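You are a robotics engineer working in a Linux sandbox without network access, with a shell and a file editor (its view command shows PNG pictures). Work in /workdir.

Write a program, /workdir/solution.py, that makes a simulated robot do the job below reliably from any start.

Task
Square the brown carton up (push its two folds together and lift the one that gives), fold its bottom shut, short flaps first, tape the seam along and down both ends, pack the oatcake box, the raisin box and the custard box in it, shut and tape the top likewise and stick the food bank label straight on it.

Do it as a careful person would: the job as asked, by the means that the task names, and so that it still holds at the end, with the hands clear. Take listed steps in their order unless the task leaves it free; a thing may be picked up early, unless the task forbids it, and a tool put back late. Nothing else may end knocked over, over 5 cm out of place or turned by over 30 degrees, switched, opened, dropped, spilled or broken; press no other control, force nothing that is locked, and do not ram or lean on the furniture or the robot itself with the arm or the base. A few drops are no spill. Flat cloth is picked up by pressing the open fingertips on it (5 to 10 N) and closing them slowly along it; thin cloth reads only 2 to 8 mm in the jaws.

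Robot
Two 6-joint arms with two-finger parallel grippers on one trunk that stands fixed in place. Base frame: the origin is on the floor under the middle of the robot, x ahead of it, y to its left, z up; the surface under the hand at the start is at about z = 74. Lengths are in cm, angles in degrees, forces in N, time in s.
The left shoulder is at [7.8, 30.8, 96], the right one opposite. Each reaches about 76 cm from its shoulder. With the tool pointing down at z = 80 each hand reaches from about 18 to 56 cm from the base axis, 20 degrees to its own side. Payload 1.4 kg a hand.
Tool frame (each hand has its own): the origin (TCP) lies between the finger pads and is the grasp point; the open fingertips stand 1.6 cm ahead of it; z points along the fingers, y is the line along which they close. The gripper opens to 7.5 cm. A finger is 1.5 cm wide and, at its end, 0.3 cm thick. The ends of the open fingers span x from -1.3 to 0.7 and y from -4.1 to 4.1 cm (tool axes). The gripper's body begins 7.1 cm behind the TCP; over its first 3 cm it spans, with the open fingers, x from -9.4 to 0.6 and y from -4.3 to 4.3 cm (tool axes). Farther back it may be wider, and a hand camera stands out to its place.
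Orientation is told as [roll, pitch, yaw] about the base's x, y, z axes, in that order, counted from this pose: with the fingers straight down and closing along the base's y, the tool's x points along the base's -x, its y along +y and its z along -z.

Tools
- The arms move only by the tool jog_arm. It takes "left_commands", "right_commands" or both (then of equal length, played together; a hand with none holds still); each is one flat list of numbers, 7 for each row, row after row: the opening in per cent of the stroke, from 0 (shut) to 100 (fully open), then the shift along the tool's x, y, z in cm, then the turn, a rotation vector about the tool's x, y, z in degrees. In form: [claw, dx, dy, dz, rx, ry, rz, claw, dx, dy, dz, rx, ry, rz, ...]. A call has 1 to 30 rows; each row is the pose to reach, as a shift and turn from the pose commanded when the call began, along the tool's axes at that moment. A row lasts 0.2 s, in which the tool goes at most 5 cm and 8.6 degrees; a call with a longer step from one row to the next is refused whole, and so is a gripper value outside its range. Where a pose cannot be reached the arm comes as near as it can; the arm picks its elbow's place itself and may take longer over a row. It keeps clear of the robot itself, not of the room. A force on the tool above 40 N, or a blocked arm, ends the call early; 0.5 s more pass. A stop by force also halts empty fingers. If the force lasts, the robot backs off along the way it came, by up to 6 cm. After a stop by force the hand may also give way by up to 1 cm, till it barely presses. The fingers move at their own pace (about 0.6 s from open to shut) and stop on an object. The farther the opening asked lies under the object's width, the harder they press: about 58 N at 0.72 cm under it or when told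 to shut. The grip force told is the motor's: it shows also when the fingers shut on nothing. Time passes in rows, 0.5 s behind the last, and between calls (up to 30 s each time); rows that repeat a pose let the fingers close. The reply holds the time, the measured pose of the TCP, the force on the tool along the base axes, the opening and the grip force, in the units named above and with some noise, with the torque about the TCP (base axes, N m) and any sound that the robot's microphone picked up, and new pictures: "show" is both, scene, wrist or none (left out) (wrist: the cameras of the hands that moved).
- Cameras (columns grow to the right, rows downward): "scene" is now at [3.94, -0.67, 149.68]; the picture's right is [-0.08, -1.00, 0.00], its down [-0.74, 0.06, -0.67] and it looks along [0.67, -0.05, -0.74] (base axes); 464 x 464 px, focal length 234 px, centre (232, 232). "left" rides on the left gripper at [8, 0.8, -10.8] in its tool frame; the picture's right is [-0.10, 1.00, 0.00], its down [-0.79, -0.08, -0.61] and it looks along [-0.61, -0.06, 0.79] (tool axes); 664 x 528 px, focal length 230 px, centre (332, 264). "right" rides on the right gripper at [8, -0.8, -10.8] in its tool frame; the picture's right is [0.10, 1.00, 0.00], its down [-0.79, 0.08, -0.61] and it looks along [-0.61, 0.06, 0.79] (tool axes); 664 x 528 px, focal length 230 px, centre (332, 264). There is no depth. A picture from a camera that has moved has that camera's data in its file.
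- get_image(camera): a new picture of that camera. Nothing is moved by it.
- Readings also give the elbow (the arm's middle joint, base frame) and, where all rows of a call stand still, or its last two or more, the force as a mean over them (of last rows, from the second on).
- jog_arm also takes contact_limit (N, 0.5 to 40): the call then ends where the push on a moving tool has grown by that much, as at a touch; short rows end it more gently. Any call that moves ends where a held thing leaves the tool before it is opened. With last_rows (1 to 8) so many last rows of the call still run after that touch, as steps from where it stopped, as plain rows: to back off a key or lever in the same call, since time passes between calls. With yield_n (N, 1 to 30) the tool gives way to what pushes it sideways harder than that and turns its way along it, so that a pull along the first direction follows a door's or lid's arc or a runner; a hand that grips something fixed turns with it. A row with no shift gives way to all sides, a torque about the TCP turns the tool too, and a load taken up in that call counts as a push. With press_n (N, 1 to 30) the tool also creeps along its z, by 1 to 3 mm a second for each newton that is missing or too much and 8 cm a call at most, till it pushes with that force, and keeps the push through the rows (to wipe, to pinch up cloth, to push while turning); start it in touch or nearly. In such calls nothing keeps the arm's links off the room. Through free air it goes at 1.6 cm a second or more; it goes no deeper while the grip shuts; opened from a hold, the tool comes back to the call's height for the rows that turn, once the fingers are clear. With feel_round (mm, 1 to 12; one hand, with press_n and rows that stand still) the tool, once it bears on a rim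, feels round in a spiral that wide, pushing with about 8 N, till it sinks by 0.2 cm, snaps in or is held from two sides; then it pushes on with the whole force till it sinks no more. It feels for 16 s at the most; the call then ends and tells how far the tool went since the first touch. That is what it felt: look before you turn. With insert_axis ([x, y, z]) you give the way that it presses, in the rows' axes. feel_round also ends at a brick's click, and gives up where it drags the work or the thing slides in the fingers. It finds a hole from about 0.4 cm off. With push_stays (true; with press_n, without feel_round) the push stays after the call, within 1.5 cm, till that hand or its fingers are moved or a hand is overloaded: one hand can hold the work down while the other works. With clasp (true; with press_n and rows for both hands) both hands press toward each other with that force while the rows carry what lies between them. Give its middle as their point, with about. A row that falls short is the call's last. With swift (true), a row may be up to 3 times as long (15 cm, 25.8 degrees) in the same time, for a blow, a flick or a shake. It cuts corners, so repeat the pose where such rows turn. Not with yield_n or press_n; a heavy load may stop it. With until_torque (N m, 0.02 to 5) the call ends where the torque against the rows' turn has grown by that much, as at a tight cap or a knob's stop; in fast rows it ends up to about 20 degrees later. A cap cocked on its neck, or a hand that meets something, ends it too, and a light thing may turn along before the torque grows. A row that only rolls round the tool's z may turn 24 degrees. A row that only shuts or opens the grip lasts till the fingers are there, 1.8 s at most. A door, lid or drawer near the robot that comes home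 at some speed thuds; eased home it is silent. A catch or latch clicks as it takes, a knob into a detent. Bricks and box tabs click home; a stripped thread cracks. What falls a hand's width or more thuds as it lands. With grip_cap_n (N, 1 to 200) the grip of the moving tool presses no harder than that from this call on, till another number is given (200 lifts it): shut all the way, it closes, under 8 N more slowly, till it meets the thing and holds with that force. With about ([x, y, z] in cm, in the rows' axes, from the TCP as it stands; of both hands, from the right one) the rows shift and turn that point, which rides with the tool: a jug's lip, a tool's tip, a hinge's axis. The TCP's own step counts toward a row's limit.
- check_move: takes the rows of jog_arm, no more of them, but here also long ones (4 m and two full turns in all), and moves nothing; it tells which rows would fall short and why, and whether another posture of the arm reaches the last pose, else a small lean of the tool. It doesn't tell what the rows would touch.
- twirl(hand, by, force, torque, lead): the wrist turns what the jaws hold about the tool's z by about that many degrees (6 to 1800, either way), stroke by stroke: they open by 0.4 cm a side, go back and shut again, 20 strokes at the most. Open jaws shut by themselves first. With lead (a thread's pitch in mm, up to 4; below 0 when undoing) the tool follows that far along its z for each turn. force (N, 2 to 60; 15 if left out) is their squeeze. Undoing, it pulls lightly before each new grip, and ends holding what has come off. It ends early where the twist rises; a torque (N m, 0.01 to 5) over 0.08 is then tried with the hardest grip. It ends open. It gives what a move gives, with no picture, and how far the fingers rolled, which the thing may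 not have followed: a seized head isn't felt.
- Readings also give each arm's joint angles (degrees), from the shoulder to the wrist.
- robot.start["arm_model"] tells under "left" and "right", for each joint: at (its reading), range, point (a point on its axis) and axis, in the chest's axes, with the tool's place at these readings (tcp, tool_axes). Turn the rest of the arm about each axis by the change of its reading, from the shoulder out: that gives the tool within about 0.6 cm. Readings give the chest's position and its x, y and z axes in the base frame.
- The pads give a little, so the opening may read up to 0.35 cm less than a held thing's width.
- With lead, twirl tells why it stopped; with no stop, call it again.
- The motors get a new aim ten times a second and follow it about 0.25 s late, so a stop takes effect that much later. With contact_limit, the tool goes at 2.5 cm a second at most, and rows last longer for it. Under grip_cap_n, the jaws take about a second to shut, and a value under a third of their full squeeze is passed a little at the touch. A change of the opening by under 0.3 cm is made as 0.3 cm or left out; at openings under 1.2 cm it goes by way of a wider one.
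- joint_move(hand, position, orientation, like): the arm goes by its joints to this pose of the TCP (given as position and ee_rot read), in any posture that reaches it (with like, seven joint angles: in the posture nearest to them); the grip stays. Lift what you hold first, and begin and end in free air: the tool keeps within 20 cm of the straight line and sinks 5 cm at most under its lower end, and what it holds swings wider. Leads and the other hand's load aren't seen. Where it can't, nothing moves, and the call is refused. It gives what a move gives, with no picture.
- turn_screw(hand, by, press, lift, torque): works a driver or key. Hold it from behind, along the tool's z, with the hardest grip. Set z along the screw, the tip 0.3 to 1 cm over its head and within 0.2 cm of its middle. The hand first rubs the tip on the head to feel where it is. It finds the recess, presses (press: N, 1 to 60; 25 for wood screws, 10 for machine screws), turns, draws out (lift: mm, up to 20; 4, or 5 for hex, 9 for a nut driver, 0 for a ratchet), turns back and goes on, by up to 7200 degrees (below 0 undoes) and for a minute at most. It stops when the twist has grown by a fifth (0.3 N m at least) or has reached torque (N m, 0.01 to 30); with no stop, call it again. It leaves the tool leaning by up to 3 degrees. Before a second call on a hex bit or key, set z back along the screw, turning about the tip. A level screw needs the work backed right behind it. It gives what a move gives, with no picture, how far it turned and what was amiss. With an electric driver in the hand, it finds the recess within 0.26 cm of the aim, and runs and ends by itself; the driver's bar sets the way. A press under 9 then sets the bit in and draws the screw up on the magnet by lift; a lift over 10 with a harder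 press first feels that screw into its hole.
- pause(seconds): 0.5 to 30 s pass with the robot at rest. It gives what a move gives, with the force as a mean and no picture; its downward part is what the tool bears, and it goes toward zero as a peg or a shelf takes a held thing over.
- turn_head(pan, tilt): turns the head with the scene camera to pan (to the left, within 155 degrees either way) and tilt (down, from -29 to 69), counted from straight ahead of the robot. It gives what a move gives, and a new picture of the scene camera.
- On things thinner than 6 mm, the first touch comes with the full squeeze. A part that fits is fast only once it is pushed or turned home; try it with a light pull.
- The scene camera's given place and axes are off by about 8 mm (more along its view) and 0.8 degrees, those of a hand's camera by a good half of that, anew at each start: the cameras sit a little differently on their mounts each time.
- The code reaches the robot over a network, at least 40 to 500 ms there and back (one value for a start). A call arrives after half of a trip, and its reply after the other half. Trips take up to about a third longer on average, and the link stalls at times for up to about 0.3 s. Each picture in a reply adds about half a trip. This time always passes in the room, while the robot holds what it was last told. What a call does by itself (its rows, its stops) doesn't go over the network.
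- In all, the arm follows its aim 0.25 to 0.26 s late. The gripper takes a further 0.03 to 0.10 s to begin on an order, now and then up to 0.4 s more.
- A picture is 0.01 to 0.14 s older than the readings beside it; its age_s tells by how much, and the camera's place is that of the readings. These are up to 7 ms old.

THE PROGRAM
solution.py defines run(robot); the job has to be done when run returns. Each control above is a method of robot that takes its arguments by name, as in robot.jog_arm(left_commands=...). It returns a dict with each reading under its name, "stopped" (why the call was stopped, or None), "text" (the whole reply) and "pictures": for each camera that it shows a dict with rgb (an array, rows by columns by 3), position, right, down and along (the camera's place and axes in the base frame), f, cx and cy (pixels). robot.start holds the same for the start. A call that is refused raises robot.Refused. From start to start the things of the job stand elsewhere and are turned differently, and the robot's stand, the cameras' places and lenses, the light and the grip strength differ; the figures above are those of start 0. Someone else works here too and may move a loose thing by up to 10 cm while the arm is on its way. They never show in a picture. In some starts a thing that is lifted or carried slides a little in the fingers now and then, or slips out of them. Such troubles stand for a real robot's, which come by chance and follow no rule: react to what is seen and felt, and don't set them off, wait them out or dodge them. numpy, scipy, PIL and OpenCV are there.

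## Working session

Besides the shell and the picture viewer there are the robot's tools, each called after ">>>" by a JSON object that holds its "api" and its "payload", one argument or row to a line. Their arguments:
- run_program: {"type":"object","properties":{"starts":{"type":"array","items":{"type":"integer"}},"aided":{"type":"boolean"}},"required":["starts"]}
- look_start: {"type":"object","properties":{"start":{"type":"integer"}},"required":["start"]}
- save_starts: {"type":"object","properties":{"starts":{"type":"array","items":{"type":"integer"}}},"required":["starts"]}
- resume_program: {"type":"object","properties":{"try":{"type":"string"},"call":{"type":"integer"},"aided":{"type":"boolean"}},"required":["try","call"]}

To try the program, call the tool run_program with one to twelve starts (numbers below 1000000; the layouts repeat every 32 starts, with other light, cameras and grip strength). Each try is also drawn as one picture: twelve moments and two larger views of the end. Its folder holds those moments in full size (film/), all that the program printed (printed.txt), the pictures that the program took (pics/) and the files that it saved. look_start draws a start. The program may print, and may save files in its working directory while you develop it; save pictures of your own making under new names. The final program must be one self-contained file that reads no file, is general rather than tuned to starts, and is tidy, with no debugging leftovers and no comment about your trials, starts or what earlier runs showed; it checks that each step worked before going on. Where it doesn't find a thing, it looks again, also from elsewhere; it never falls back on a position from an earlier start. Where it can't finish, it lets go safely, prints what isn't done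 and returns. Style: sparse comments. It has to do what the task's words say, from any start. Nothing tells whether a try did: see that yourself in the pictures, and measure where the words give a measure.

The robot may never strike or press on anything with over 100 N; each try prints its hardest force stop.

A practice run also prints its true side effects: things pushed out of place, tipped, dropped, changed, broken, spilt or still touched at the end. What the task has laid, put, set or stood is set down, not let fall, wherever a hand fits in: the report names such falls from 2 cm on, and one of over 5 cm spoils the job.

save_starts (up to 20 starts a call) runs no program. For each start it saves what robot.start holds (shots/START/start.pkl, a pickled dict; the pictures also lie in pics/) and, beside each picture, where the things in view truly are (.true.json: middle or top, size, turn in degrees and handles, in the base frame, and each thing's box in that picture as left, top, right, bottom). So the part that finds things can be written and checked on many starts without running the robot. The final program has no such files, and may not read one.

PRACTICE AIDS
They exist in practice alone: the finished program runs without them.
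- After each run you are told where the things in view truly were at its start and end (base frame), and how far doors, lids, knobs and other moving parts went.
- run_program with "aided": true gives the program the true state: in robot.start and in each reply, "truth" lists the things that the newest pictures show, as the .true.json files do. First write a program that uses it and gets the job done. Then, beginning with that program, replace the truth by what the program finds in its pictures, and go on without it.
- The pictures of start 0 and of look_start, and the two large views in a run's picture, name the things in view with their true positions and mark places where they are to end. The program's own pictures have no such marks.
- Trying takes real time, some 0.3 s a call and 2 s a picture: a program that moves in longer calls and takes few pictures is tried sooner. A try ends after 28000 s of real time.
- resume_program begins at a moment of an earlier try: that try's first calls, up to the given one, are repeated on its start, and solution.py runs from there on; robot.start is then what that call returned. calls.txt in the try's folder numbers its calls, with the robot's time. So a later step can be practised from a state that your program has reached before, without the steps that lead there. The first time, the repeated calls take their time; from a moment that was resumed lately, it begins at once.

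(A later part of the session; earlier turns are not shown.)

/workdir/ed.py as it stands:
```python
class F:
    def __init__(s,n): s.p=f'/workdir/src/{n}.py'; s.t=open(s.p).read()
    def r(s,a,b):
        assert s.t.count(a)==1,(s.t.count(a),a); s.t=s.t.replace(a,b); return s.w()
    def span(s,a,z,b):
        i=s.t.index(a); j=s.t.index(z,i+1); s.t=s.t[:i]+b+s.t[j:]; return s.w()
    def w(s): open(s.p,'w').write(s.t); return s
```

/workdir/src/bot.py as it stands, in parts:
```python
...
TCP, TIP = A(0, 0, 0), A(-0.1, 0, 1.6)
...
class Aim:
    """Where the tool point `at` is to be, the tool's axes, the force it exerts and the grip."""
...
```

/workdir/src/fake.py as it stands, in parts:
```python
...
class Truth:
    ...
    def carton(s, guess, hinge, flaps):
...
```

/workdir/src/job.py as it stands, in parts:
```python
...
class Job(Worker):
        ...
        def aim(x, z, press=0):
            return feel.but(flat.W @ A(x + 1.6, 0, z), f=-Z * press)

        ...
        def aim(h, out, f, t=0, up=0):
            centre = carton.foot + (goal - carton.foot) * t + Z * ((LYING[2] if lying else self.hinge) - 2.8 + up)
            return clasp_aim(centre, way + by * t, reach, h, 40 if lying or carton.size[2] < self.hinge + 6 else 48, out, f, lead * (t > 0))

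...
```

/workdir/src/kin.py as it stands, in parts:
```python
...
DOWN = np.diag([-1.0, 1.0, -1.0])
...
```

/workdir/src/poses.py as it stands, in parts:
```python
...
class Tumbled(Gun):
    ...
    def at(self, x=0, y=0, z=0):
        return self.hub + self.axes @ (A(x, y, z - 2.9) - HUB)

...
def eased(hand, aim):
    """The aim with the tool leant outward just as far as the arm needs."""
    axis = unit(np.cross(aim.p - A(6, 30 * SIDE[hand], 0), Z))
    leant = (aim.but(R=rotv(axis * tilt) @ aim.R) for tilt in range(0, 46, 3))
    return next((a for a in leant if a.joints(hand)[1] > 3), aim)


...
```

```bash
cd /workdir && cat src/bot.py src/final.py src/main.py src/dev.py
```

```text
# ---------------------------------------------------------------- motion

HANDS = ('left', 'right')
TCP, TIP = A(0, 0, 0), A(-0.1, 0, 1.6)
TABLE, CLEAR = 74.0, 3.0


class Trouble(Exception):
    pass


class Aim:
    """Where the tool point `at` is to be, the tool's axes, the force it exerts and the grip."""

    def __init__(self, p, R, at=TIP, f=(0, 0, 0), grip=None):
        self.p, self.R, self.at, self.f, self.grip = A(*p), R, A(*at), A(*f), grip

    def point(self, at):
        return self.p + self.R @ (at - self.at)

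    def but(self, by=(0, 0, 0), **changes):
        aim = Aim(**{**vars(self), **changes})
        aim.p = aim.p + A(*by)
        return aim

    def joints(self, hand):
        return ik(hand, self.point(TCP), self.R)


REST = {hand: Aim((17, 47 * s, 101), lean(55 * s, 8), TCP) for hand, s in SIDE.items()}


class Arm:
    def __init__(self, hand, reading):
        self.hand, self.load, self.held, self.loose, self.way_out = hand, None, None, False, []
        self.grip = 100 if reading[hand + '_grip_width'] > 7 else 0
        self.read(reading)
        self.settle()

    def read(self, reading):
        hand = self.hand
        self.p, self.R = A(*reading[hand + '_position']), rpy(*reading[hand + '_ee_rot'])
        self.force, self.width = A(*reading[hand + '_force']), reading[hand + '_grip_width']

    def settle(self, pressing=False):
        if not pressing:
            self.sent = self.p, self.R
        self.aim = Aim(self.p, self.R, TCP, grip=self.grip)
        self.q, self.play, self.trim = self.aim.joints(self.hand)[0], np.zeros(6), np.zeros(6)

    def point(self, at=None):
        return self.p + self.R @ (self.aim.at if at is None else at)

    def command(self, aim):
        """The pose to ask for, so that the soft joints come to rest at the aim."""
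        q = aim.joints(self.hand)[0]
        self.play = np.clip(self.play + (q - self.q) / 0.12, -1, 1)
        self.trim = self.trim * np.exp(-norm(q - self.q) / 40)
        self.q, self.aim, self.grip = q, aim, aim.grip
        ask = q + self.play * FRICTION + self.trim + give(self.hand, q, aim.p, aim.f)
        if self.load:
            ask += give(self.hand, q, aim.point(self.load[1]), self.load[0] * Z)
        return fk(self.hand, np.clip(ask, LIMITS[:, 0] + 0.7, LIMITS[:, 1] - 0.7))


def between(hand, a, b, t, swing):
    f = a.f + (b.f - a.f) * t
    if swing:
        qa, qb = a.joints(hand)[0], b.joints(hand)[0]
        p, R = fk(hand, qa + (qb - qa) * t)
        return Aim(p + R @ b.at, R, b.at, f, b.grip)
    start = a.point(b.at)
    return Aim(start + (b.p - start) * t, a.R @ rotv(logr(a.R.T @ b.R) * t), b.at, f, b.grip)


def span(a, b, step, turn):
    return max(norm(b[0] - a[0]) / step, norm(logr(a[1].T @ b[1])) / turn)


class Body:
    def __init__(self, robot):
        self.robot, self.last = robot, robot.start
        self.arm = {hand: Arm(hand, robot.start) for hand in HANDS}
        self.left, self.right = self.arm['left'], self.arm['right']
        self.table, self.things = Block((65, -10, TABLE - 10), 0, (90, 150, 10)), {}

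    def blocks(self, *without):
        return [self.table] + [b for name, b in self.things.items() if name not in without]

    def take(self, reply):
        self.last = reply
        for arm in self.arm.values():
            arm.read(reply)
        return reply

    def move(self, left=None, right=None, step=4.0, turn=7.5, hold=0, swing=False, **options):
        """Runs the hands through their aims together; False if the robot stopped short."""
        ways = {h: list(w) if isinstance(w, (list, tuple)) else [w]
                for h, w in zip(HANDS, (left, right)) if w is not None}
        rows = {h: [] for h in ways}
        for k in range(max(map(len, ways.values()))):
            legs, count = {}, 1
            for h, way in ways.items():
                a, b = self.arm[h].aim, way[min(k, len(way) - 1)]
                b = b.but(grip=a.grip) if b.grip is None else b
                poses = [between(h, a, b, t, swing) for t in np.linspace(0, 1, 5 if swing else 2)]
                poses = [(m.point(TCP), m.R) for m in poses]
                length = sum(span(p, q, step, turn) for p, q in zip(poses, poses[1:]))
                legs[h], count = (a, b), max(count, int(np.ceil(max(length, norm(b.f - a.f) / 2.5))))
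            for i in range(1, count + 1):
                for h, (a, b) in legs.items():
                    rows[h].append((*self.arm[h].command(between(h, a, b, i / count, swing)), b.grip))
        return self.play({h: r + r[-1:] * hold for h, r in rows.items()}, **options)

    def play(self, rows, **options):
        queue, at = [], {h: self.arm[h].sent for h in rows}
        for row in zip(*rows.values()):
            row = dict(zip(rows, row))
            count = int(max(span(at[h], row[h], 4.9, 8.4) for h in row)) + 1
            for t in np.arange(1, count + 1) / count:
                queue.append({h: (at[h][0] + (p - at[h][0]) * t, at[h][1] @ rotv(logr(at[h][1].T @ R) * t), grip)
                              for h, (p, R, grip) in row.items()})
            at = row
        for i in range(0, len(queue), 30):
            part, commands = queue[i:i + 30], {}
            for h in rows:
                p, R = self.arm[h].sent
                commands[h + '_commands'] = [float(v) for row in part for v in
                                             (row[h][2], *(R.T @ (row[h][0] - p)), *logr(R.T @ row[h][1]))]
                self.arm[h].sent = part[-1][h][:2]
            try:
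                reply = self.take(self.robot.jog_arm(**commands, **options))
            except self.robot.Refused:
                reply = {'stopped': 'refused', 'text': ''}
            lost = re.search(r'row (\d+) \((\w+) hand\): the held thing left', reply['text'])
            if lost and self.arm[lost[2]].loose:
                return self.play_on(queue[i + int(lost[1]) - 1:], **options)
            short = re.findall(r'short by ([\d.]+) cm and ([\d.]+) degrees', reply['text'])
            if reply['stopped'] or any(float(cm) > 1 or float(degrees) > 5 for cm, degrees in short):
                for h in HANDS if reply['stopped'] else rows:
                    self.arm[h].settle(pressing=not reply['stopped'] and self.arm[h].aim.f.any())
                return False
        return True

    def play_on(self, queue, **options):
        """The jaws can't tell whether they hold paper or loose card, so such a stop means nothing."""
        rows = {h: [row.get(h, (*arm.sent, arm.grip)) for row in queue] for h, arm in self.arm.items()}
        for arm in self.arm.values():
            arm.sent = arm.p, arm.R
        return self.play(rows, **options)

    def steady(self, *hands, within=0.15, tries=3):
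        """Trims the joints of hands in free air until the readings meet the aims."""
        for _ in range(tries):
            rows = {}
            for h in hands:
                arm = self.arm[h]
                if norm(arm.point(arm.aim.at) - arm.aim.p) > within:
                    error = arm.q - ik(h, arm.p, arm.R)[0]
                    off = np.abs(error) > 0.1
                    arm.trim = arm.trim + np.where(off & (arm.play * error > 0), np.clip(error, -3, 3), 0)
                    arm.play = np.where(off, np.sign(error), arm.play)
                    rows[h] = [(*arm.command(arm.aim), arm.grip)]
            if not rows or not self.play(rows):
                break

    def shape(self, hand, q):
        arm = self.arm[hand]
        s = balls(hand, q, arm.grip * 0.075)
        if arm.held is None:
            return s
        p, R = fk(hand, q)
        return np.vstack([s, np.column_stack([p + arm.held[:, :3] @ R.T, arm.held[:, 3]])])

    def leeway(self, q, hands):
        s = {h: self.shape(h, q[h]) for h in HANDS}
        moving = np.vstack([s[h] for h in hands])
        return min(apart(*s.values()) - 1, off_plate(moving) + 1, *(b.gap(moving) for b in self.blocks()))

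    def routes(self, start, goal):
        def raised(q, by, hands):
            return {h: q[h] + A(0, -by, 0, 0, 0, 0) * (h in hands) for h in HANDS}

        both = [h for h in HANDS if goal[h] is not start[h]]
        rest = {h: REST[h].joints(h)[0] if h in both else start[h] for h in HANDS}
        stops = [[]] + [[{**start, h: goal[h]}] for h in both if len(both) == 2] + [[rest], [rest, {**goal, 'left': rest['left']}]]
        for middle in stops:
            for up, down in ((0, 0), (0, 10), (10, 0), (10, 10), (10, 22), (22, 10), (22, 22), (35, 35)):
                way = [start, *middle, goal]
                path = [start]
                for a, b in zip(way, way[1:]):
                    hands = [h for h in HANDS if a[h] is not b[h]]
                    path += [raised(a, up, hands)] * (up > 0) + [raised(b, down, hands)] * (down > 0) + [b]
                yield path

    def travel(self, left=None, right=None, **options):
        """Swings the hands to their aims on a way that keeps clear of everything known."""
        aims = {h: aim for h, aim in zip(HANDS, (left, right)) if aim is not None}
        if any(aim.joints(h)[1] < -6 for h, aim in aims.items()):
            raise Trouble('a place is out of reach')
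        for h, aim in aims.items():
            self.arm[h].grip = max(self.arm[h].grip, aim.grip or 0)
        start = {h: self.arm[h].q for h in HANDS}
        goal = {**start, **{h: aim.joints(h)[0] for h, aim in aims.items()}}
        ends = [(q, min(self.leeway(q, aims), CLEAR) - 0.4) for q in (start, goal)]
        best = -np.inf, None
        for path in self.routes(start, goal):
            worst = 0
            for a, b in zip(path, path[1:]):
                count = int(max(np.abs(a[h] - b[h]).max() for h in aims) / 4) + 2
                for t in np.arange(1, count + 1) / count:
                    q = {h: a[h] + (b[h] - a[h]) * t for h in HANDS}
                    need = min(CLEAR, *(gap + 0.04 * max(norm(q[h] - end[h]) for h in aims) for end, gap in ends))
                    worst = min(worst, self.leeway(q, aims) - need)
                    if worst < best[0]:
                        break
            if worst > best[0]:
                best = worst, path
            if worst == 0:
                break
        if best[0] < -2:
            raise Trouble('no free way for the arms')
        ways = {h: [Aim(*fk(h, q[h]), TCP, grip=aim.grip) for q in best[1][1:-1]] + [aim] for h, aim in aims.items()}
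        if not self.move(**ways, swing=True, **options):
            raise Trouble('an arm was stopped on its way')

    def rest(self, *hands):
        away = [h for h in hands or HANDS if norm(self.arm[h].q - REST[h].joints(h)[0]) > 1]
        if away:
            self.travel(**{h: REST[h] for h in away})
        for h in away:
            self.align(self.arm[h])

    def align(self, arm):
        """Gives the robot a whole pose again if the rows, which are relative, have drifted off it."""
        if span((arm.aim.point(TCP), arm.aim.R), (arm.p, arm.R), 0.7, 2) > 1:
            note(self, 'align', arm.hand, arm.sent[0] - arm.p, logr(arm.sent[1].T @ arm.R))
            try:
                self.take(self.robot.joint_move(hand=arm.hand, position=arm.sent[0].tolist(), orientation=to_rpy(arm.sent[1]).tolist(),
                                                like=np.insert(arm.q, 2, 0).tolist()))
            except self.robot.Refused:
                arm.settle()
            note(self, 'align', arm.hand, arm.sent[0] - arm.p, logr(arm.sent[1].T @ arm.R))


def run(robot):
    job = Job(robot)
    steps = job.plan()
    try:
        while steps:
            job.attempt(*steps[0][1:])
            del steps[0]
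        print('The carton is packed, taped and labelled.')
    except Trouble as trouble:
        print(f"Stopped: {trouble}. Not done: {', '.join(step[0] for step in steps)}.")
        with suppress(Trouble):
            job.rest()

TAGS = 'begin clear room square upend short1 long1 tape1 tape2 topple upright pack1 pack2 pack3 short2 long2 tape3 tape4 label smooth stow'.split()
def run(robot):
    b = restore(robot) if RESUME else Job(robot); stages = list(zip(TAGS, b.plan()))
    if RESUME: stages = stages[TAGS.index(STAGE) + 1:]
    for tag, (_, f, *args) in stages:
        try: b.attempt(f, *args, tries=TRIES)
        except Trouble as e: print('TROUBLE', tag, e, b.last['t']); break
        out(f"== {tag} {b.last['t']}", False); checkpoint(b, tag)
        if tag == UNTIL: break
    print('END', tag, b.last['t'])
    robot.get_image(camera='scene'); robot.turn_head(pan=150, tilt=-20)

import pickle, base64, sys, time
np.set_printoptions(precision=1, suppress=True, linewidth=200)
DRY = False; MOUNT27 = {'left': A(-0.16, 0.27, -0.78, 0, 0, 0), 'right': A(-0.44, -0.14, 0.09, 0, 0, 0)}; WHITE27 = {'left': A(175.4, 164.3, 152.7), 'right': A(200.3, 181.6, 166.)}
KNOWN = ('t:', 'left_', 'right_', 'chest', 'head', 'left joints', 'right joints', 'stops so far')
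PTS = {'brown carton': (0, -7.7, 0), 'brown carton left wall': (11.2, 0, 0), 'brown carton right wall': (-11.2, 0, 0), 'brown carton back wall': (0, 7.7, 0)}
def flapstr(T): return ' '.join(''.join(w[0] for w in n.split()[2:]) + f"={t['now']:.0f}" for n, t in sorted(T.items()) if 'now' in t and abs(t['now']) > 1.5 and abs(t['now'] - 90) > 0.7 and n.split()[2:] not in (['back', 'wall'], ['right', 'wall']))
FULL = open('full.txt', 'w'); _print = print
def out(s, loud=True):
    s = s.replace('  ', ' ').replace('[ ', '['); FULL.write(s + '\n'); FULL.flush()
    if loud: _print(s)
def print(*a): out(' '.join(map(str, a)))
def note(b, tag, *more):
    T = {t['name']: t for t in b.last.get('truth', [])}
    if tag == 'survey': more = [f"{k[:3]}{v.foot[:2]}{v.yaw:.0f}" for k, v in b.things.items() if k != 'carton']
    if tag == 'carton': c = b.things['carton']; more = [c.foot[:2], round(c.yaw, 1), f"h{c.size[2]:.1f} a{c.angle:.0f} fit{c.fit:.2f}"]
    if tag in ('roller', 'roll', 'lined') and 'handles' in T.get('red tape gun', ()):
        g = T['red tape gun']; h = A(*g['handles'][0]); d = A(*g['centre']) - h
        ex = unit(rotv(X * 10.5) @ d); r = h + 23.4 * ex - 3.4 * np.cross(-X, ex)
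        W = [A(*t['centre']) for n, t in T.items() if n in ('brown carton left wall', 'brown carton right wall')]
        F = [A(*t['centre']) for n, t in T.items() if n.split()[2:] in ([s, 'bottom' if b.hinge > 15 else 'top', 'flap'] for s in ('front', 'back'))]
        more = (*more, 'true', r - Z * (TABLE + b.hinge), g['tilt'], 'walls', [w[:2].tolist() for w in W], np.mean(F, 0)[:2] if len(F) == 2 else '')
    s = f"[{tag} t{b.last['t']:.0f}] " + ' '.join(f"{m[:3]}{T[m]['centre']} y{T[m]['yaw']:.0f} t{T[m]['tilt']}" if isinstance(m, str) and m in T else f'{m:.2f}' if isinstance(m, float) else str(m) for m in more)
    for h, a in b.arm.items():
        if norm(a.aim.p - REST[h].p) > 1: s += f" {h[0].upper()}e{a.point(a.aim.at) - a.aim.p}"
    out(s + ' ' + flapstr(T), tag in LOUD)
LOUD = ()
_take = Body.take
def take(s, reply):
    for l in reply['text'].split('\n'):
        if l and not l.startswith(KNOWN): out(f"   ! t{reply['t']:.0f} " + l[:200], 'heard' not in l or 'thud' in l)
    _take(s, reply)
    if 'trace' in LOUD: out(f"   . t{reply['t']:.1f} " + ' '.join(f"{h[0]} aim{a.aim.p} e{a.point(a.aim.at) - a.aim.p} dq{ik(h, a.p, a.R)[0] - a.q} cmd{ik(h, *a.sent)[0] - a.q} F{a.force}" for h, a in s.arm.items() if norm(a.aim.p - REST[h].p) > 1), False)
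    return reply
Body.take = take
_standing = standing
def standing(*a): f = _standing(*a); f.key = a; return f
def plain(v):
    if isinstance(v, Form): return {'__form': getattr(v, 'key', None) or next(k for k in ('FLAT_FORM', 'TUBE_FORM', 'LYING_FORM', 'LIMP_FORM') if globals()[k] is v)}
    if isinstance(v, dict): return {k: plain(x) for k, x in v.items()}
    if isinstance(v, (list, tuple)): return type(v)(plain(x) for x in v)
    if type(v).__name__ in globals() and hasattr(v, '__dict__'): return {'__class': type(v).__name__, **plain({k: x for k, x in vars(v).items() if k not in ('sight', 'robot', 'last', 'left', 'right') and not k.startswith('_')})}
    return v
def build(v):
        if '__form' in v: k = v['__form']; return globals()[k] if isinstance(k, str) else standing(*(k + k[-1:] if len(k) == 3 else k))
        d = {k: build(x) for k, x in v.items() if k != '__class'}
        if '__class' in v:
            o = object.__new__(globals()[v['__class']]); o.__dict__.update(d); return o
        return d
    if isinstance(v, (list, tuple)): return type(v)(build(x) for x in v)
    return v
def checkpoint(b, tag):
    if not DRY: pickle.dump((b.last['t'], plain(b), {k: v for k, v in b.last.items() if k != 'pictures'}), open(f'ck_{tag}.pkl', 'wb'))
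def restore(robot):
    b = object.__new__(Job); b.robot = robot
    vars(b).update(vars(build(pickle.loads(base64.b64decode(RESUME))[1])))
    b.left, b.right = b.arm['left'], b.arm['right']
    if not isinstance(b.mount, dict): b.mount = {'scene': b.mount, **MOUNT27}; b.white = WHITE27
    for a in b.arm.values(): vars(a).setdefault('loose', False)
    vars(b).setdefault('holder', None); vars(b).setdefault('missed', []); vars(b).setdefault('fallen', False); vars(b).setdefault('limp', STAGE in TAGS[:5])
    if STAGE == 'upend': b.form = LIMP_FORM
    b.take(b.robot.start); b.look(); return b
```

```bash
cd /workdir && grep -n -E "pack|== |does not|carton t" runs/154_start67/full.txt | sed -n '/== upright/,/== pack3/p' | cut -c1-200
```

```text
255:== upright 737.4
257:[carton t737] [39. -1.1] 3.80 h18.1 a4 fit1.00 
261:[pack t759] oat[38.2, -1.1, 86.5] y-85 t12 Le[0. -0. -0.] bbf=89 lw=89 rbf=91
262:[pack t760] oat[38.3, -1.0, 80.9] y-85 t11 Le[-0.1 0.  0.1] bbf=89 lw=89 rbf=91
263:[pack t762] oat[35.7, -3.6, 80.7] y-87 t13 Le[-0.1 0.  0.1] bbf=89 lw=89 rbf=91
264:[pack t763] oat[35.0, -3.9, 78.6] y-87 t13 Le[0.1 0.1 -0. ] bbf=89 lw=89 rbf=91
265:[pack t764] oat[35.0, -5.0, 77.2] y-85 t9 Le[-0.  0.2 -0.7] bbf=89 lw=89 rbf=91
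266:[pack t765] oat[35.0, -5.0, 77.2] y-84 t9 Le[-0.1 0.2 0.6] bbf=89 lw=89 rbf=91
267:[pack t770] oat[34.7, -5.0, 76.8] y-84 t3 Le[-0. -0. -0.7] bbf=89 lw=89 rbf=91
268:== pack1 771.2
270:[carton t776] [37.4 -1.3] 6.00 h18.1 a6 fit1.00 
273:[carton t792] [38. -1.3] 4.90 h18.1 a5 fit1.00 
277:[pack t813] rai[37.1, 0.2, 86.8] y-83 t9 Le[-0.1 0.1 -0.2] bbf=89 lw=89 rbf=91
278:[pack t814] rai[37.1, 0.2, 81.4] y-83 t9 Le[-0.  0.  0.2] bbf=89 lw=89 rbf=91
279:[pack t816] rai[40.5, -2.0, 81.3] y-81 t17 Le[-0.2 0.  0. ] bbf=89 lw=89 rbf=91
280:[pack t816] rai[40.8, -2.0, 79.4] y-81 t19 Le[-0.4 0.2 0.1] bbf=89 lw=89 rbf=91
281:[pack t818] rai[42.4, -1.9, 79.2] y-82 t21 Le[0.6 1.2 1.1] bbf=89 lw=89 rbf=91
282:[pack t818] rai[42.5, -1.9, 79.1] y-82 t21 Le[0.6 1.3 2.4] bbf=89 lw=89 rbf=91
283:[pack t822] rai[41.6, -3.4, 77.3] y-83 t18 aside Le[0.1 0.1 0.6] bbf=89 lw=89 rbf=91
284:[pack t828] rai[41.8, -3.1, 76.6] y-79 t4 Le[-0.1 0.1 -0.6] bbf=89 lw=89
285:== pack2 828.5
287:[carton t833] [37.9 -1.2] 4.50 h18.1 a4 fit1.00 
291:[pack t856] cus[35.8, -5.8, 91.2] y2 t36 Le[0.1 -0.1 0.7] bbf=89 lw=89
292:[pack t857] cus[35.1, -5.9, 86.3] y0 t62 Le[0.3 -0.3 0.1] bbf=89 ftf=-3 lw=89
293:[pack t858] cus[35.2, -6.2, 84.6] y1 t61 Le[0.4 -0.6 2.6] bbf=89 ftf=-3 lw=89
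294:[pack t860] cus[35.3, -6.2, 84.6] y2 t61 Le[0.4 -0.7 5. ] bbf=89 ftf=-3 lw=89
296:pack: the custard box does not go in
300:[carton t878] [37.9 -1.3] 4.60 h18.1 a5 fit1.00 
304:[pack t899] cus[36.6, -5.6, 90.9] y5 t16 Le[0.1 -0. -0.1] bbf=89 lw=89
305:[pack t901] cus[36.8, -5.5, 86.9] y6 t16 Le[0.2 -0.1 0. ] bbf=89 ftf=-2 lw=89
306:[pack t902] cus[36.6, -5.8, 83.2] y4 t33 Le[0.5 -0.3 1.2] bbf=89 lw=89
307:[pack t903] cus[36.6, -5.8, 83.2] y4 t33 Le[0.5 -0.3 3.8] bbf=89 lw=89
309:pack: the custard box does not go in
313:[carton t920] [37.7 -1.3] 4.90 h18.1 a5 fit1.00 
317:[pack t942] cus[35.5, -5.9, 90.5] y2 t41 Le[0.2 -0.  0.2] bbf=89 ftf=-2 lw=89
318:[pack t943] cus[34.5, -5.8, 85.9] y1 t67 Le[0.1 -0.1 -0.2] bbf=89 ftf=-3 lw=89
319:[pack t944] cus[34.7, -6.0, 84.6] y1 t66 Le[0.2 -0.3 2.8] bbf=89 ftf=-2 lw=89
320:[pack t946] cus[34.8, -6.1, 84.6] y2 t67 Le[0.2 -0.5 4.8] bbf=89 ftf=-2 lw=89
322:pack: the custard box does not go in
326:[carton t964] [37.7 -1.3] 4.60 h18.1 a5 fit1.00 
330:[pack t989] cus[35.2, -5.7, 90.4] y1 t44 Le[0.1 0.1 0.2] bbf=89 ftf=-2 lw=89
331:[pack t990] cus[34.8, -5.6, 86.0] y1 t63 Le[0.3 0.1 -0. ] bbf=89 ftf=-3 lw=89
332:[pack t991] cus[34.9, -5.8, 84.6] y2 t63 Le[0.3 -0.3 2.8] bbf=89 ftf=-3 lw=89
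333:[pack t992] cus[35.0, -6.0, 84.5] y3 t63 Le[0.4 -0.4 4.6] bbf=89 ftf=-2 lw=89
335:pack: the custard box does not go in
339:[carton t1010] [37.6 -1.2] 5.30 h18.1 a5 fit1.00 
343:[pack t1032] cus[35.4, -5.8, 90.5] y2 t42 Le[0.3 -0.  0.2] bbf=89 ftf=-2 lw=89
344:[pack t1034] cus[34.5, -5.9, 86.2] y-1 t68 Le[0.3 -0.2 0.1] bbf=89 ftf=-2 lw=89
345:[pack t1035] cus[34.7, -6.2, 84.6] y1 t68 Le[0.4 -0.6 2.7] bbf=89 ftf=-2 lw=89
346:[pack t1036] cus[34.8, -6.2, 84.6] y1 t70 Le[0.5 -0.6 4.6] bbf=89 lw=89
348:pack: the custard box does not go in
350:[carton t1053] [37.6 -1.2] 5.30 h18.1 a5 fit1.00 
354:[pack t1074] cus[36.2, -5.2, 91.6] y-173 t3 Le[-0.1 0.1 0.2] bbf=89 lw=89
355:[pack t1075] cus[36.3, -5.2, 87.5] y-173 t2 Le[-0.  0.  0.3] bbf=89 lw=89
356:[pack t1076] cus[36.3, -5.2, 82.9] y-173 t2 Le[-0.1 -0.  0.1] bbf=89 lw=89
357:[pack t1078] cus[36.4, -5.3, 80.8] y-172 t1 Le[-0.1 -0.2 0.8] bbf=89 lw=89
358:[pack t1082] cus[36.3, -5.1, 80.9] y-172 t3 Le[-0.  0.1 -0.4] bbf=89 lw=89
359:== pack3 1083.1
```

```bash
cd /workdir && grep -n -E "gun|thud|left the|tape_end|== |fetch" runs/154_start85/full.txt | grep -v survey | cut -c1-230 | head -70
```

```text
3:== begin 4.8
18:== clear 67.4
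21:== room 67.4
40:== square 137.5
49:== upend 168.7
71:== short1 203.8
122:== long1 292.1
124:[unmoved t296] tape gun [0.5 -0.1] -2.80 Re[0.1 0.1 0.2] rbf=98
130:[unmoved t323] tape gun [0.1 -0.7] -2.50 Le[0.1 0.1 -0.1] Re[-0.  0.1 0.2] btf=2 fbf=87 lbf=96 lw=87 rbf=98
131:[gun t329] 2.19 Le[0.1 0.1 -0.1] Re[0.3 -0.2 0.3] fbf=87 lbf=96 lw=87 rbf=98
132:[gunup t330] red[52.1, -44.1, 84.1] y36 t1 [47.5 -50.5 83.8] Le[0.1 0.1 -0.1] Re[0.2 0.1 -0.3] fbf=87 lbf=96 lw=87 rbf=98
155:[gundown t382] red[52.0, -44.4, 84.5] y37 t1 [47.2 -50.9 84.2] 2.19 Le[0.4 0.1 -0.2] Re[0. -0.4 0.1] btf=4 lbf=96 lw=87 rbf=98
159:== tape1 403.6
185:[unmoved t497] tape gun [-0.1 -0.8] -3.00 Le[0.  0.1 -0.1] Re[0. 0.1 0.2] btf=-2 ftf=3 lbf=95 rbf=97
186:[gun t501] 2.19 Le[0.1 0.1 -0.1] Re[-0. -0.1 0.2] btf=-2 ftf=3 lbf=95 lw=87 rbf=97
187:[gunup t503] red[52.1, -44.5, 84.1] y35 t1 [47.3 -50.9 83.9] Le[0.1 0.2 -0.1] Re[0.1 -0.1 -0.2] btf=-2 ftf=3 lbf=95 lw=87 rbf=97
188:  ! t508 heard: thud
189:  ! t508 stopped in row 21 (right hand): the held thing left the tool; the commanded pose is now the measured one
191:tape_end: an arm was stopped on its way
195:[fetch t518] (0, 0) [63.2 -23.4 74. ] 104.45 1.20 red tape gun [50. -44. 74.] 55 3.82 lw=87
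196:[gun t532] 2.19 Re[1.5 -0.4 3. ] lbf=95 lw=87
197:[gundown t536] red[48.8, -47.3, 82.9] y62 t23 [46.3 -54.6 84.2] 2.19 Re[0.2 -0.3 -0.1] lw=87
203:[unmoved t561] tape gun [0.1 -0.9] -2.40 Le[0.2 0.3 -0.1] Re[0.2 -0.2 0.5] ftf=4 lbf=95 lw=87 rbf=97
204:[gun t568] 2.19 Le[0.2 0.3 -0.1] Re[-0. -0.1 0.1] ftf=4 lbf=95 lw=87 rbf=97
205:[gunup t570] red[50.3, -47.5, 83.9] y54 t1 [47.2 -55.2 83.5] Le[0.2 0.3 -0.1] Re[0. -0. -0.6] ftf=4 lbf=95 lw=87 rbf=97
206:  ! t578 heard: thud
207:  ! t578 stopped in row 6 (right hand): the held thing left the tool; the commanded pose is now the measured one
209:tape_end: an arm was stopped
213:[fetch t588] (180, 0) [35.5 -27.2 74. ] 110.00 0.98 red[36.1, -30.8, 76.7] y110 t176 [50. -44. 74.] -130 3.69 lw=87
214:[gun t598] 2.19 Re[0.1 -0.1 -0.2] lbf=95 lw=87
215:[gundown t606] red[50.9, -42.9, 91.8] y-140 t96 [52.7 -40.5 98.3] 2.19 Re[-0.2 -0.  0.6] lbf=95 lw=87
217:[fetch t618] (90, 158) [50.2 -37.9 74. ] 56.85 1.20 red[52.6, -34.7, 78.9] y-124 t90 [53. -44. 74.] 65 3.67 lw=87
218:[gun t630] 5.45 Re[0.1 -0.1 0.2] lbf=95 lw=87
219:  ! t632 stopped in row 4 (right hand): the held thing left the tool; the commanded pose is now the measured one
221:tape_end: an arm was stopped
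223:[fetch t637] (90, 158) [49.5 -37.9 74. ] 58.65 1.26 red[51.8, -34.6, 78.9] y-122 t90 [53. -44. 74.] 65 3.67 
224:[gun t650] 5.43 Re[0.2 -0.1 0.4] lbf=95 lw=87
225:[gundown t655] red[55.8, -40.8, 86.2] y-134 t25 [49.9 -42.5 88.7] 5.43 Re[0. 0.1 0.2] lbf=95 lw=87
227:[fetch t667] (0, 0) [51.1 -43.3 74. ] -134.50 1.23 red[53.4, -40.1, 76.9] y-132 t0 [50. -36. 74.] 55 3.48 lw=87
228:[gun t677] 2.21 Re[0. -0.2 -0. ] lbf=95 lw=87
229:[gundown t685] red[48.5, -38.9, 83.9] y58 t8 [46.2 -46.4 83.9] 2.19 Re[0. -0.1 -0.4] lbf=95 lw=87
235:[unmoved t708] tape gun [-0.1 -0.9] -2.80 Le[0.2 0.2 -0.1] Re[0. 0.1 0.1] btf=-2 ftf=3 lbf=95 lw=87 rbf=97
236:[gun t712] 2.19 Le[0.2 0.2 -0.1] Re[-0. -0.1 0.2] btf=-2 ftf=3 lbf=95 lw=87 rbf=97
237:[gunup t714] red[49.2, -39.3, 84.2] y55 t0 [46.6 -46.8 83.8] Le[0.2 0.2 -0.1] Re[0.1 -0. -0.3] btf=-2 ftf=3 lbf=95 lw=87 rbf=97
260:  ! t762 heard: thud
261:  ! t762 stopped in row 22 (right hand): the held thing left the tool; the commanded pose is now the measured one
263:tape_end: an arm was stopped on its way
267:[fetch t772] (0, 0) [65.8 -31.1 74. ] 86.50 1.19 red tape gun [50. -44. 74.] 55 3.82 
268:[gun t786] 2.19 Re[1.4 -0.7 3. ] lbf=95
269:[gundown t790] red[48.7, -47.0, 83.2] y65 t29 [46.4 -54.5 84.1] 2.19 Re[0.2 -0.2 -0.2] 
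275:[unmoved t814] tape gun [-0.1 -0.9] -3.60 Le[0.  0. -0.1] Re[0.1 0.1 0.3] btf=-2 ftf=3 lbf=95 rbf=97
276:[gun t818] 2.19 Le[0.  0. -0.1] Re[-0.1 -0.1 0.2] btf=-2 ftf=3 lbf=95 rbf=97
277:[gunup t820] red[51.0, -47.5, 84.0] y51 t1 [47.5 -55.2 83.6] Le[0.  0. -0.1] Re[-0. -0. -0.5] btf=-2 ftf=3 lbf=95 rbf=97
299:  ! t867 heard: thud
300:  ! t867 stopped in row 30 (right hand): the held thing left the tool; the commanded pose is now the measured one
302:tape_end: an arm was stopped on its way
306:[fetch t877] (0, 0) [60. -57.9 74. ] 44.40 1.18 red tape gun [50. -44. 74.] 55 3.82 
307:[gun t890] 2.19 Re[0.5 -0.2 2.1] 
308:[gundown t893] red[48.4, -47.4, 83.7] y60 t23 [46.4 -54.3 84.2] 2.19 Re[0.2 -0.1 -0.2] 
320:[unmoved t938] tape gun [-0.1 -0.9] -2.90 Le[0.1 0.2 -0.1] Re[0.1 0.1 0.3] ftf=2 lbf=95 rbf=97
321:[gun t944] 2.19 Le[0.1 0.2 -0.1] Re[0.2 -0.3 0.1] ftf=2 lbf=95 rbf=97
322:[gunup t946] red[51.2, -47.9, 84.1] y51 t0 [47.8 -55.5 83.7] Le[0.1 0.2 -0.1] Re[0.1 -0.1 -0.4] ftf=2 lbf=95 rbf=97
345:[gundown t996] red[50.7, -48.0, 84.8] y53 t1 [47.5 -55.5 84.4] 2.19 Le[0.3 0.1 -0.2] Re[-0.2 0.  0.3] ftf=4 lbf=95 rbf=97
349:== tape2 1017.6
359:== topple 1038.8
368:== upright 1067.7
381:== pack1 1103.3
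397:== pack2 1157.7
408:== pack3 1194.3
430:== short2 1234.2
```

```bash
cd /workdir && sed -n '/== room/,/== square/p' runs/154_start67/full.txt | grep -v survey | cut -c1-200; echo; grep -h "^\[pin t" runs/1[45]*_start*/full.txt | awk '{print $4}' | sort -n | uniq -c | awk '{printf "%s:%s ", $2, $1}'
```

```text
== room 80.9
[carton t81] [47.1 -15.1] 0.40 h1.3 a0 fit1.00 
[lay t81] [47. -14. 74.] 0 2.58 2.34 
[unmoved t88] carton [-0.2 0. ] 0.00 1.00 Le[-0.1 -0.1 0.1] Re[-0.1 0.1 -0.1] lw=2
[pin t96] 0.49 0.14 Le[-0.4 0.3 -0.4] Re[0. 0. 1.] lw=2
[pinned t98] [3.  0. -19.] Le[-0.5 0.6 -0.7] Re[0.1 0. 1. ] lw=2
[carton t98] [47.1 -15.1] 0.40 h1.3 a0 fit0.99 Le[-0.5 0.6 -0.7] Re[0.1 0. 1. ] lw=2
[under t100] -0.85 Le[-0.5 0.7 -0.7] Re[0.1 -1.1 -0.3] lw=3
[raised t105] Le[-0.5 0.7 -0.7] Re[-1.8 1.2 -0.1] fbf=-2 lw=64
[carton t105] [47.4 -7.3] -0.40 h15.8 a67 fit0.99 Le[-0.5 0.7 -0.7] Re[-1.8 1.2 -0.1] fbf=-2 lw=64
[bent t110] 139 Le[-0.4 0.7 -0.8] Re[-0.2 1.4 -0.5] lw=28
[carton t122] [50.2 5.2] 1.90 h15.8 a31 fit0.98 Le[-0.4 0.7 -0.8] Re[-0.1 -0.1 -0.4] lw=28
[carton t133] [50.1 5.4] 3.70 h15.8 a29 fit0.99 
[error t133] 
square_up: the carton is not square
[carton t133] [50.2 5.6] 3.00 h15.8 a29 fit0.99 
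[lay t133] [45. -8. 74.] 0 1.89 -3.04 
[unmoved t138] carton [-0.2 -0.2] 0.00 1.00 Le[-0.2 -0.1 0. ] Re[0.1 0.2 0.2] lw=28
[carton t150] [44.9 -7.8] 1.10 h1.3 a1 fit0.99 
[lay t150] [45. -8. 74.] 0 1.89 1.63 
[unmoved t156] carton [0.1 0. ] -0.70 0.98 Le[-0.2 0.1 -0.1] Re[-0.1 0.1 -0. ] lw=3
[pin t164] 0.52 0.14 Le[-0.2 0.4 -0.4] Re[-0.  0.1 1. ] lw=3
[pinned t166] [3.  0.1 -19. ] Le[-0.3 0.7 -0.6] Re[-0.  0.1 1. ] lw=3
[carton t166] [45.1 -7.8] 0.10 h1.3 a0 fit0.98 Le[-0.3 0.7 -0.6] Re[-0.  0.1 1. ] lw=3
[under t169] -1.13 Le[-0.4 0.8 -0.6] Re[-0.1 -0.9 -0.3] lw=5
[raised t173] Le[-0.4 0.8 -0.6] Re[-1.4 1.1 0. ] fbf=-2 lw=66
[carton t173] [45.1 -0. ] 0.10 h15.8 a67 fit0.99 Le[-0.4 0.8 -0.6] Re[-1.4 1.1 0. ] fbf=-2 lw=66
[bent t178] 139 Le[-0.4 0.9 -0.7] Re[-0.1 1.4 -0.5] lw=27
[carton t190] [47.9 11.8] 3.10 h15.8 a29 fit0.98 Le[-0.4 0.9 -0.7] Re[-0. -0. -0.2] lw=27
[carton t201] [47.9 12. ] 3.00 h15.8 a29 fit0.99 
[error t201] 
square_up: the carton is not square
[carton t201] [48. 12.] 3.00 h15.8 a29 fit0.99 
[lay t201] [45. -8. 74.] 0 1.89 -3.61 
[unmoved t206] carton [0. -0.2] -0.40 1.00 Le[-0.1 -0.1 -0.1] Re[-0.2 0.1 0.1] lw=27
[carton t219] [45. -8.] 1.90 h1.3 a2 fit0.99 
[lay t219] [45. -8. 74.] 0 1.89 1.57 
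[unmoved t224] carton [0.1 -0.1] -0.40 0.99 Le[-0.2 -0.  0. ] Re[-0. 0. -0.] lw=3
[pin t233] 0.53 0.31 Le[-0.3 0.4 -0.2] Re[0. -0. 1.] lw=3
[pinned t234] [3.  0.1 -19. ] Le[-0.4 0.9 -0.5] Re[0. -0. 1.] lw=3
[carton t234] [45. -8.1] 1.90 h1.3 a2 fit0.99 Le[-0.4 0.9 -0.5] Re[0. -0. 1.] lw=3
[under t237] -1.16 Le[-0.4 0.8 -0.5] Re[-0.1 -0.8 -0.3] lw=5
[raised t241] Le[-0.3 0.8 -0.5] Re[-1.5 1.1 -0.1] lw=66
[carton t241] [44.9 -0.3] 1.10 h15.8 a68 fit0.99 Le[-0.3 0.8 -0.5] Re[-1.5 1.1 -0.1] lw=66
[bent t246] 139 Le[-0.1 0.8 -0.5] Re[-6.1 -0.8 1. ] fbf=-3 lw=135
[carton t258] [45.3 -0.5] 1.90 h15.8 a93 fit1.00 Le[-0.1 0.8 -0.5] Re[-0.1 -0.1 -0.4] lw=92
[carton t271] [45.3 0.2] 1.50 h15.8 a90 fit0.99 
== square 270.8

-0.15:1 -0.13:2 -0.12:2 -0.11:2 -0.10:2 -0.09:3 -0.08:3 -0.07:2 -0.05:1 -0.04:1 -0.03:1 -0.01:1 0.02:1 0.05:2 0.06:1 0.07:2 0.11:1 0.14:2 0.16:1 0.18:2 0.19:1 0.21:3 0.22:7 0.23:1 0.24:6 0.25:5 0.26:9 0.27:5 0.28:4 0.29:7 0.30:5 0.31:6 0.32:3 0.33:1 0.34:2 0.36:1 0.37:1 0.79:1 0.80:1 0.81:1 0.82:2 0.83:1 0.85:4 0.86:3 0.88:2 0.89:1 0.90:1 0.96:1 1.03:2 1.15:1 
```

```bash
cd /workdir && for f in runs/1[345]*_start*/full.txt; do s=$(grep -E "^\[pin t|^\[bent|not square|no hold" $f | awk '{ if ($1=="[pin") printf "%s/%s ", $3,$4; else if ($1=="[bent") {for(i=1;i<=NF;i++) if ($i ~ /^lw=/) printf "B%s ", $i} else printf "X " }'); n=$(grep -c "^\[pin t" $f); low=$(grep "^\[pin t" $f | awk '$4>0.1 && $4<0.22' | wc -l); if [ $n -gt 1 ] || [ $low -gt 0 ]; then echo "$(dirname $f | cut -d/ -f2): $s"; fi; done | cut -c1-200
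```

```text
142_start23: 0.54/0.24 Blw=135 Blw=135 Blw=135 X 0.54/0.22 Blw=135 Blw=135 Blw=135 
142_start3: 0.59/0.18 Blw=20 X 0.54/0.33 Blw=135 
142_start31: 0.43/-0.07 0.99/0.85 0.59/0.02 1.09/0.85 0.58/-0.15 X 0.50/0.88 0.92/0.80 0.90/0.79 0.76/0.82 0.88/0.83 X 0.59/0.88 0.88/0.81 0.90/0.86 0.77/0.86 0.87/0.89 X 0.59/0.86 0.92/0.90 0.72/0.85
144_start31: 0.42/0.16 Blw=135 
147_start74: 0.69/0.21 0.42/0.32 Blw=135 
147_start81: 1.46/1.15 0.75/0.07 0.80/0.07 0.67/0.37 
148_start113: 1.20/0.96 0.74/-0.08 0.73/-0.08 0.69/-0.07 0.67/-0.11 X 1.79/-0.09 0.63/0.05 0.74/0.06 0.77/0.05 0.59/-0.04 X 1.83/-0.12 0.57/-0.09 0.78/-0.03 0.70/-0.11 0.67/-0.01 X 1.85/-0.09 0.70/-0.
148_start49: 0.45/0.25 0.52/0.28 
150_start113: 0.48/0.26 0.45/0.27 Blw=10 1.58/1.03 0.80/-0.13 0.73/-0.10 0.82/-0.13 0.64/-0.08 X X 
150_start145: 0.57/0.22 0.54/0.21 0.45/0.22 
150_start49: 1.53/1.03 0.72/0.36 1.04/0.25 0.98/0.22 
152_start145: 0.48/0.18 Blw=134 Blw=135 
154_start113: 0.47/0.19 Blw=135 
154_start67: 0.49/0.14 Blw=28 X 0.52/0.14 Blw=27 X 0.53/0.31 Blw=135 
154_start71: 0.44/0.21 Blw=135 
```

```bash
cd /workdir && python3 - <<'E'
from ed import F
F('poses').r("""        return [eased('left', Aim(carton.at(-3.2, -3.3, z + up), carton.W @ DOWN, TCP)) for up in (20, 15, 11, 6.5, 3.7)]
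""", """        way = (-2, 20), (-2, 15), (-2.3, 11), (-3.1, 6.5), (-3.1, 3.7)
        return [eased('left', Aim(carton.at(x, -3.3, z + up), carton.W @ DOWN, TCP)) for x, up in way]
""")
j=F('job')
j.r("""        for _ in range(5):
            self.left.way_out = [aim(x, z + 0.7)""", """        for least in (0.2, 0.12, 0.12, 0.12, 0.12):
            self.left.way_out = [aim(x, z + 0.7)""")
j.r("if 0.12 < thickness < 0.55:", "if least < thickness < 0.55:")
j.r("""            x, up = (x + 0.8, up - height + 0.7) if thickness < 0.55 else (x, up - max(height - 0.85, 0.2))
""", """            if thickness < 0.55:
                x, up = x + 0.8, up + (0.7 - height) * (thickness < 0.12)
            else:
                up -= max(height - 0.85, 0.2)
""")
E
python3 mk.py 154_start67@pack2 until=pack3 loud=pack tries=2
```

```text
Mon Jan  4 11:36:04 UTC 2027
resume 154_start67 call ['455', '828.5', 's', 'jog_arm'] 828.5
undefined: set()
```

>>> {"api": "resume_program", "payload": {
  "try": "154_start67",
  "call": 455,
  "aided": true
}}

```text
start 67: the program ran to its end; ended at 923 s after 55 calls; force stops 0; side effects: none; picture: runs/155_start67/film.png
truly, at the start (base frame, cm): brown carton middle [47.0, -7.5, 74.2], turned -90.0 degrees; oatcake box middle [34.4, 17.0, 76.0], turned 64.0 degrees; brown carton inside top [42.5, -7.5, 81.8], turned -90.0 degrees; raisin box middle [47.7, 17.2, 75.8], turned 84.0 degrees; custard box middle [58.7, 15.9, 76.1], turned -134.0 degrees; food bank label middle [69.0, 5.0, 81.5], turned -90.0 degrees; brown carton back bottom flap middle [38.1, -22.5, 75.1], turned to 0.0 degrees (shut 90.0, open 0.0); brown carton front bottom flap middle [38.1, -7.5, 74.2], turned to 0.0 degrees (shut 90.0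, open 0.0); brown carton back wall middle [47.0, -22.5, 75.1], turned to 178.0 degrees (shut 90.0, open 0.0); brown carton left bottom flap middle [38.5, -4.0, 74.8], turned to 0.0 degrees (shut 90.0, open 0.0); brown carton left wall middle [47.0, -4.0, 74.8], turned to 2.0 degrees (shut 90.0, open 0.0); brown carton back top flap middle [55.9, -22.5, 75.1], turned to 0.0 degrees (shut 90.0, open 0.0); brown carton front top flap middle [55.9, -7.5, 74.2], turned to 0.0 degrees (shut 90.0, open 0.0); brown carton left top flap middle [55.5, -4.0, 74.8], turned to 0.0 degrees (shut 90.0, open 0.0); red tape gun middle [53.4, -44.6, 76.9], turned 10.0 degrees
truly, at the end (base frame, cm): custard box middle [31.8, 34.7, 76.1], turned -86.0 degrees; food bank label middle [69.0, 5.0, 81.5], turned -90.0 degrees; brown carton right wall middle [36.9, 9.7, 79.3], turned to 88.9 degrees (shut 90.0, open 0.0); brown carton right top flap middle [36.8, 9.8, 87.8], turned to -1.5 degrees (shut 90.0, open 0.0); brown carton back top flap middle [45.3, -0.7, 88.3], turned to 0.7 degrees (shut 90.0, open 0.0)
truly, parts that move: brown carton back bottom flap turns from 90 (shut) to 0 (open) degrees: 0 at the start, -3.6 to 90.5 on the way, 89.2 at the end; brown carton front bottom flap turns from 90 (shut) to 0 (open) degrees: 0 at the start, -2.7 to 90.5 on the way, 90.2 at the end; brown carton back wall turns from 90 (shut) to 0 (open) degrees: 178 at the start, 45 to 178 on the way, 91.1 at the end; brown carton left bottom flap turns from 90 (shut) to 0 (open) degrees: 0 at the start, 0 to 156.1 on the way, 89.8 at the end; brown carton left wall turns from 90 (shut) to 0 (open) degrees: 2 at the start, 2 to 135 on the way, 88.9 at the end; brown carton back top flap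 turns from 90 (shut) to 0 (open) degrees: 0 at the start, -3 to 4.8 on the way, 0.7 at the end; brown carton front top flap turns from 90 (shut) to 0 (open) degrees: 0 at the start, -0.5 to 6.8 on the way, 1.1 at the end; brown carton left top flap turns from 90 (shut) to 0 (open) degrees: 0 at the start, -0.1 to 1.2 on the way, 0.7 at the end
[pack t857] cus[37.5, -5.5, 91.0] y4 t18 Le[-0.  0.1 -0.1] bbf=89 lw=89
[pack t858] cus[37.2, -5.3, 86.8] y6 t20 Le[-0.1 0.  0.1] bbf=89 lw=89
[pack t860] cus[36.6, -5.3, 83.2] y5 t33 Le[0.5 0.1 1.2] bbf=89 lw=89
[pack t861] cus[36.7, -5.3, 83.2] y5 t34 Le[0.5 0. 3.5] bbf=89 lw=89
pack: the custard box does not go in
[pack t903] cus[37.3, -5.4, 90.4] y5 t20 Le[-0.1 0.1 -0.2] bbf=89 lw=89
[pack t904] cus[37.0, -5.3, 86.4] y6 t21 Le[-0. -0. -0.2] bbf=89 lw=89
[pack t906] cus[36.5, -5.3, 83.2] y5 t33 Le[0.6 0.1 1.2] bbf=89 lw=89
[pack t907] cus[36.5, -5.3, 83.2] y5 t33 Le[0.5 0. 3.8] bbf=89 lw=89
pack: the custard box does not go in
TROUBLE pack3 the custard box does not go in 920.3
END pack3 920.3
```

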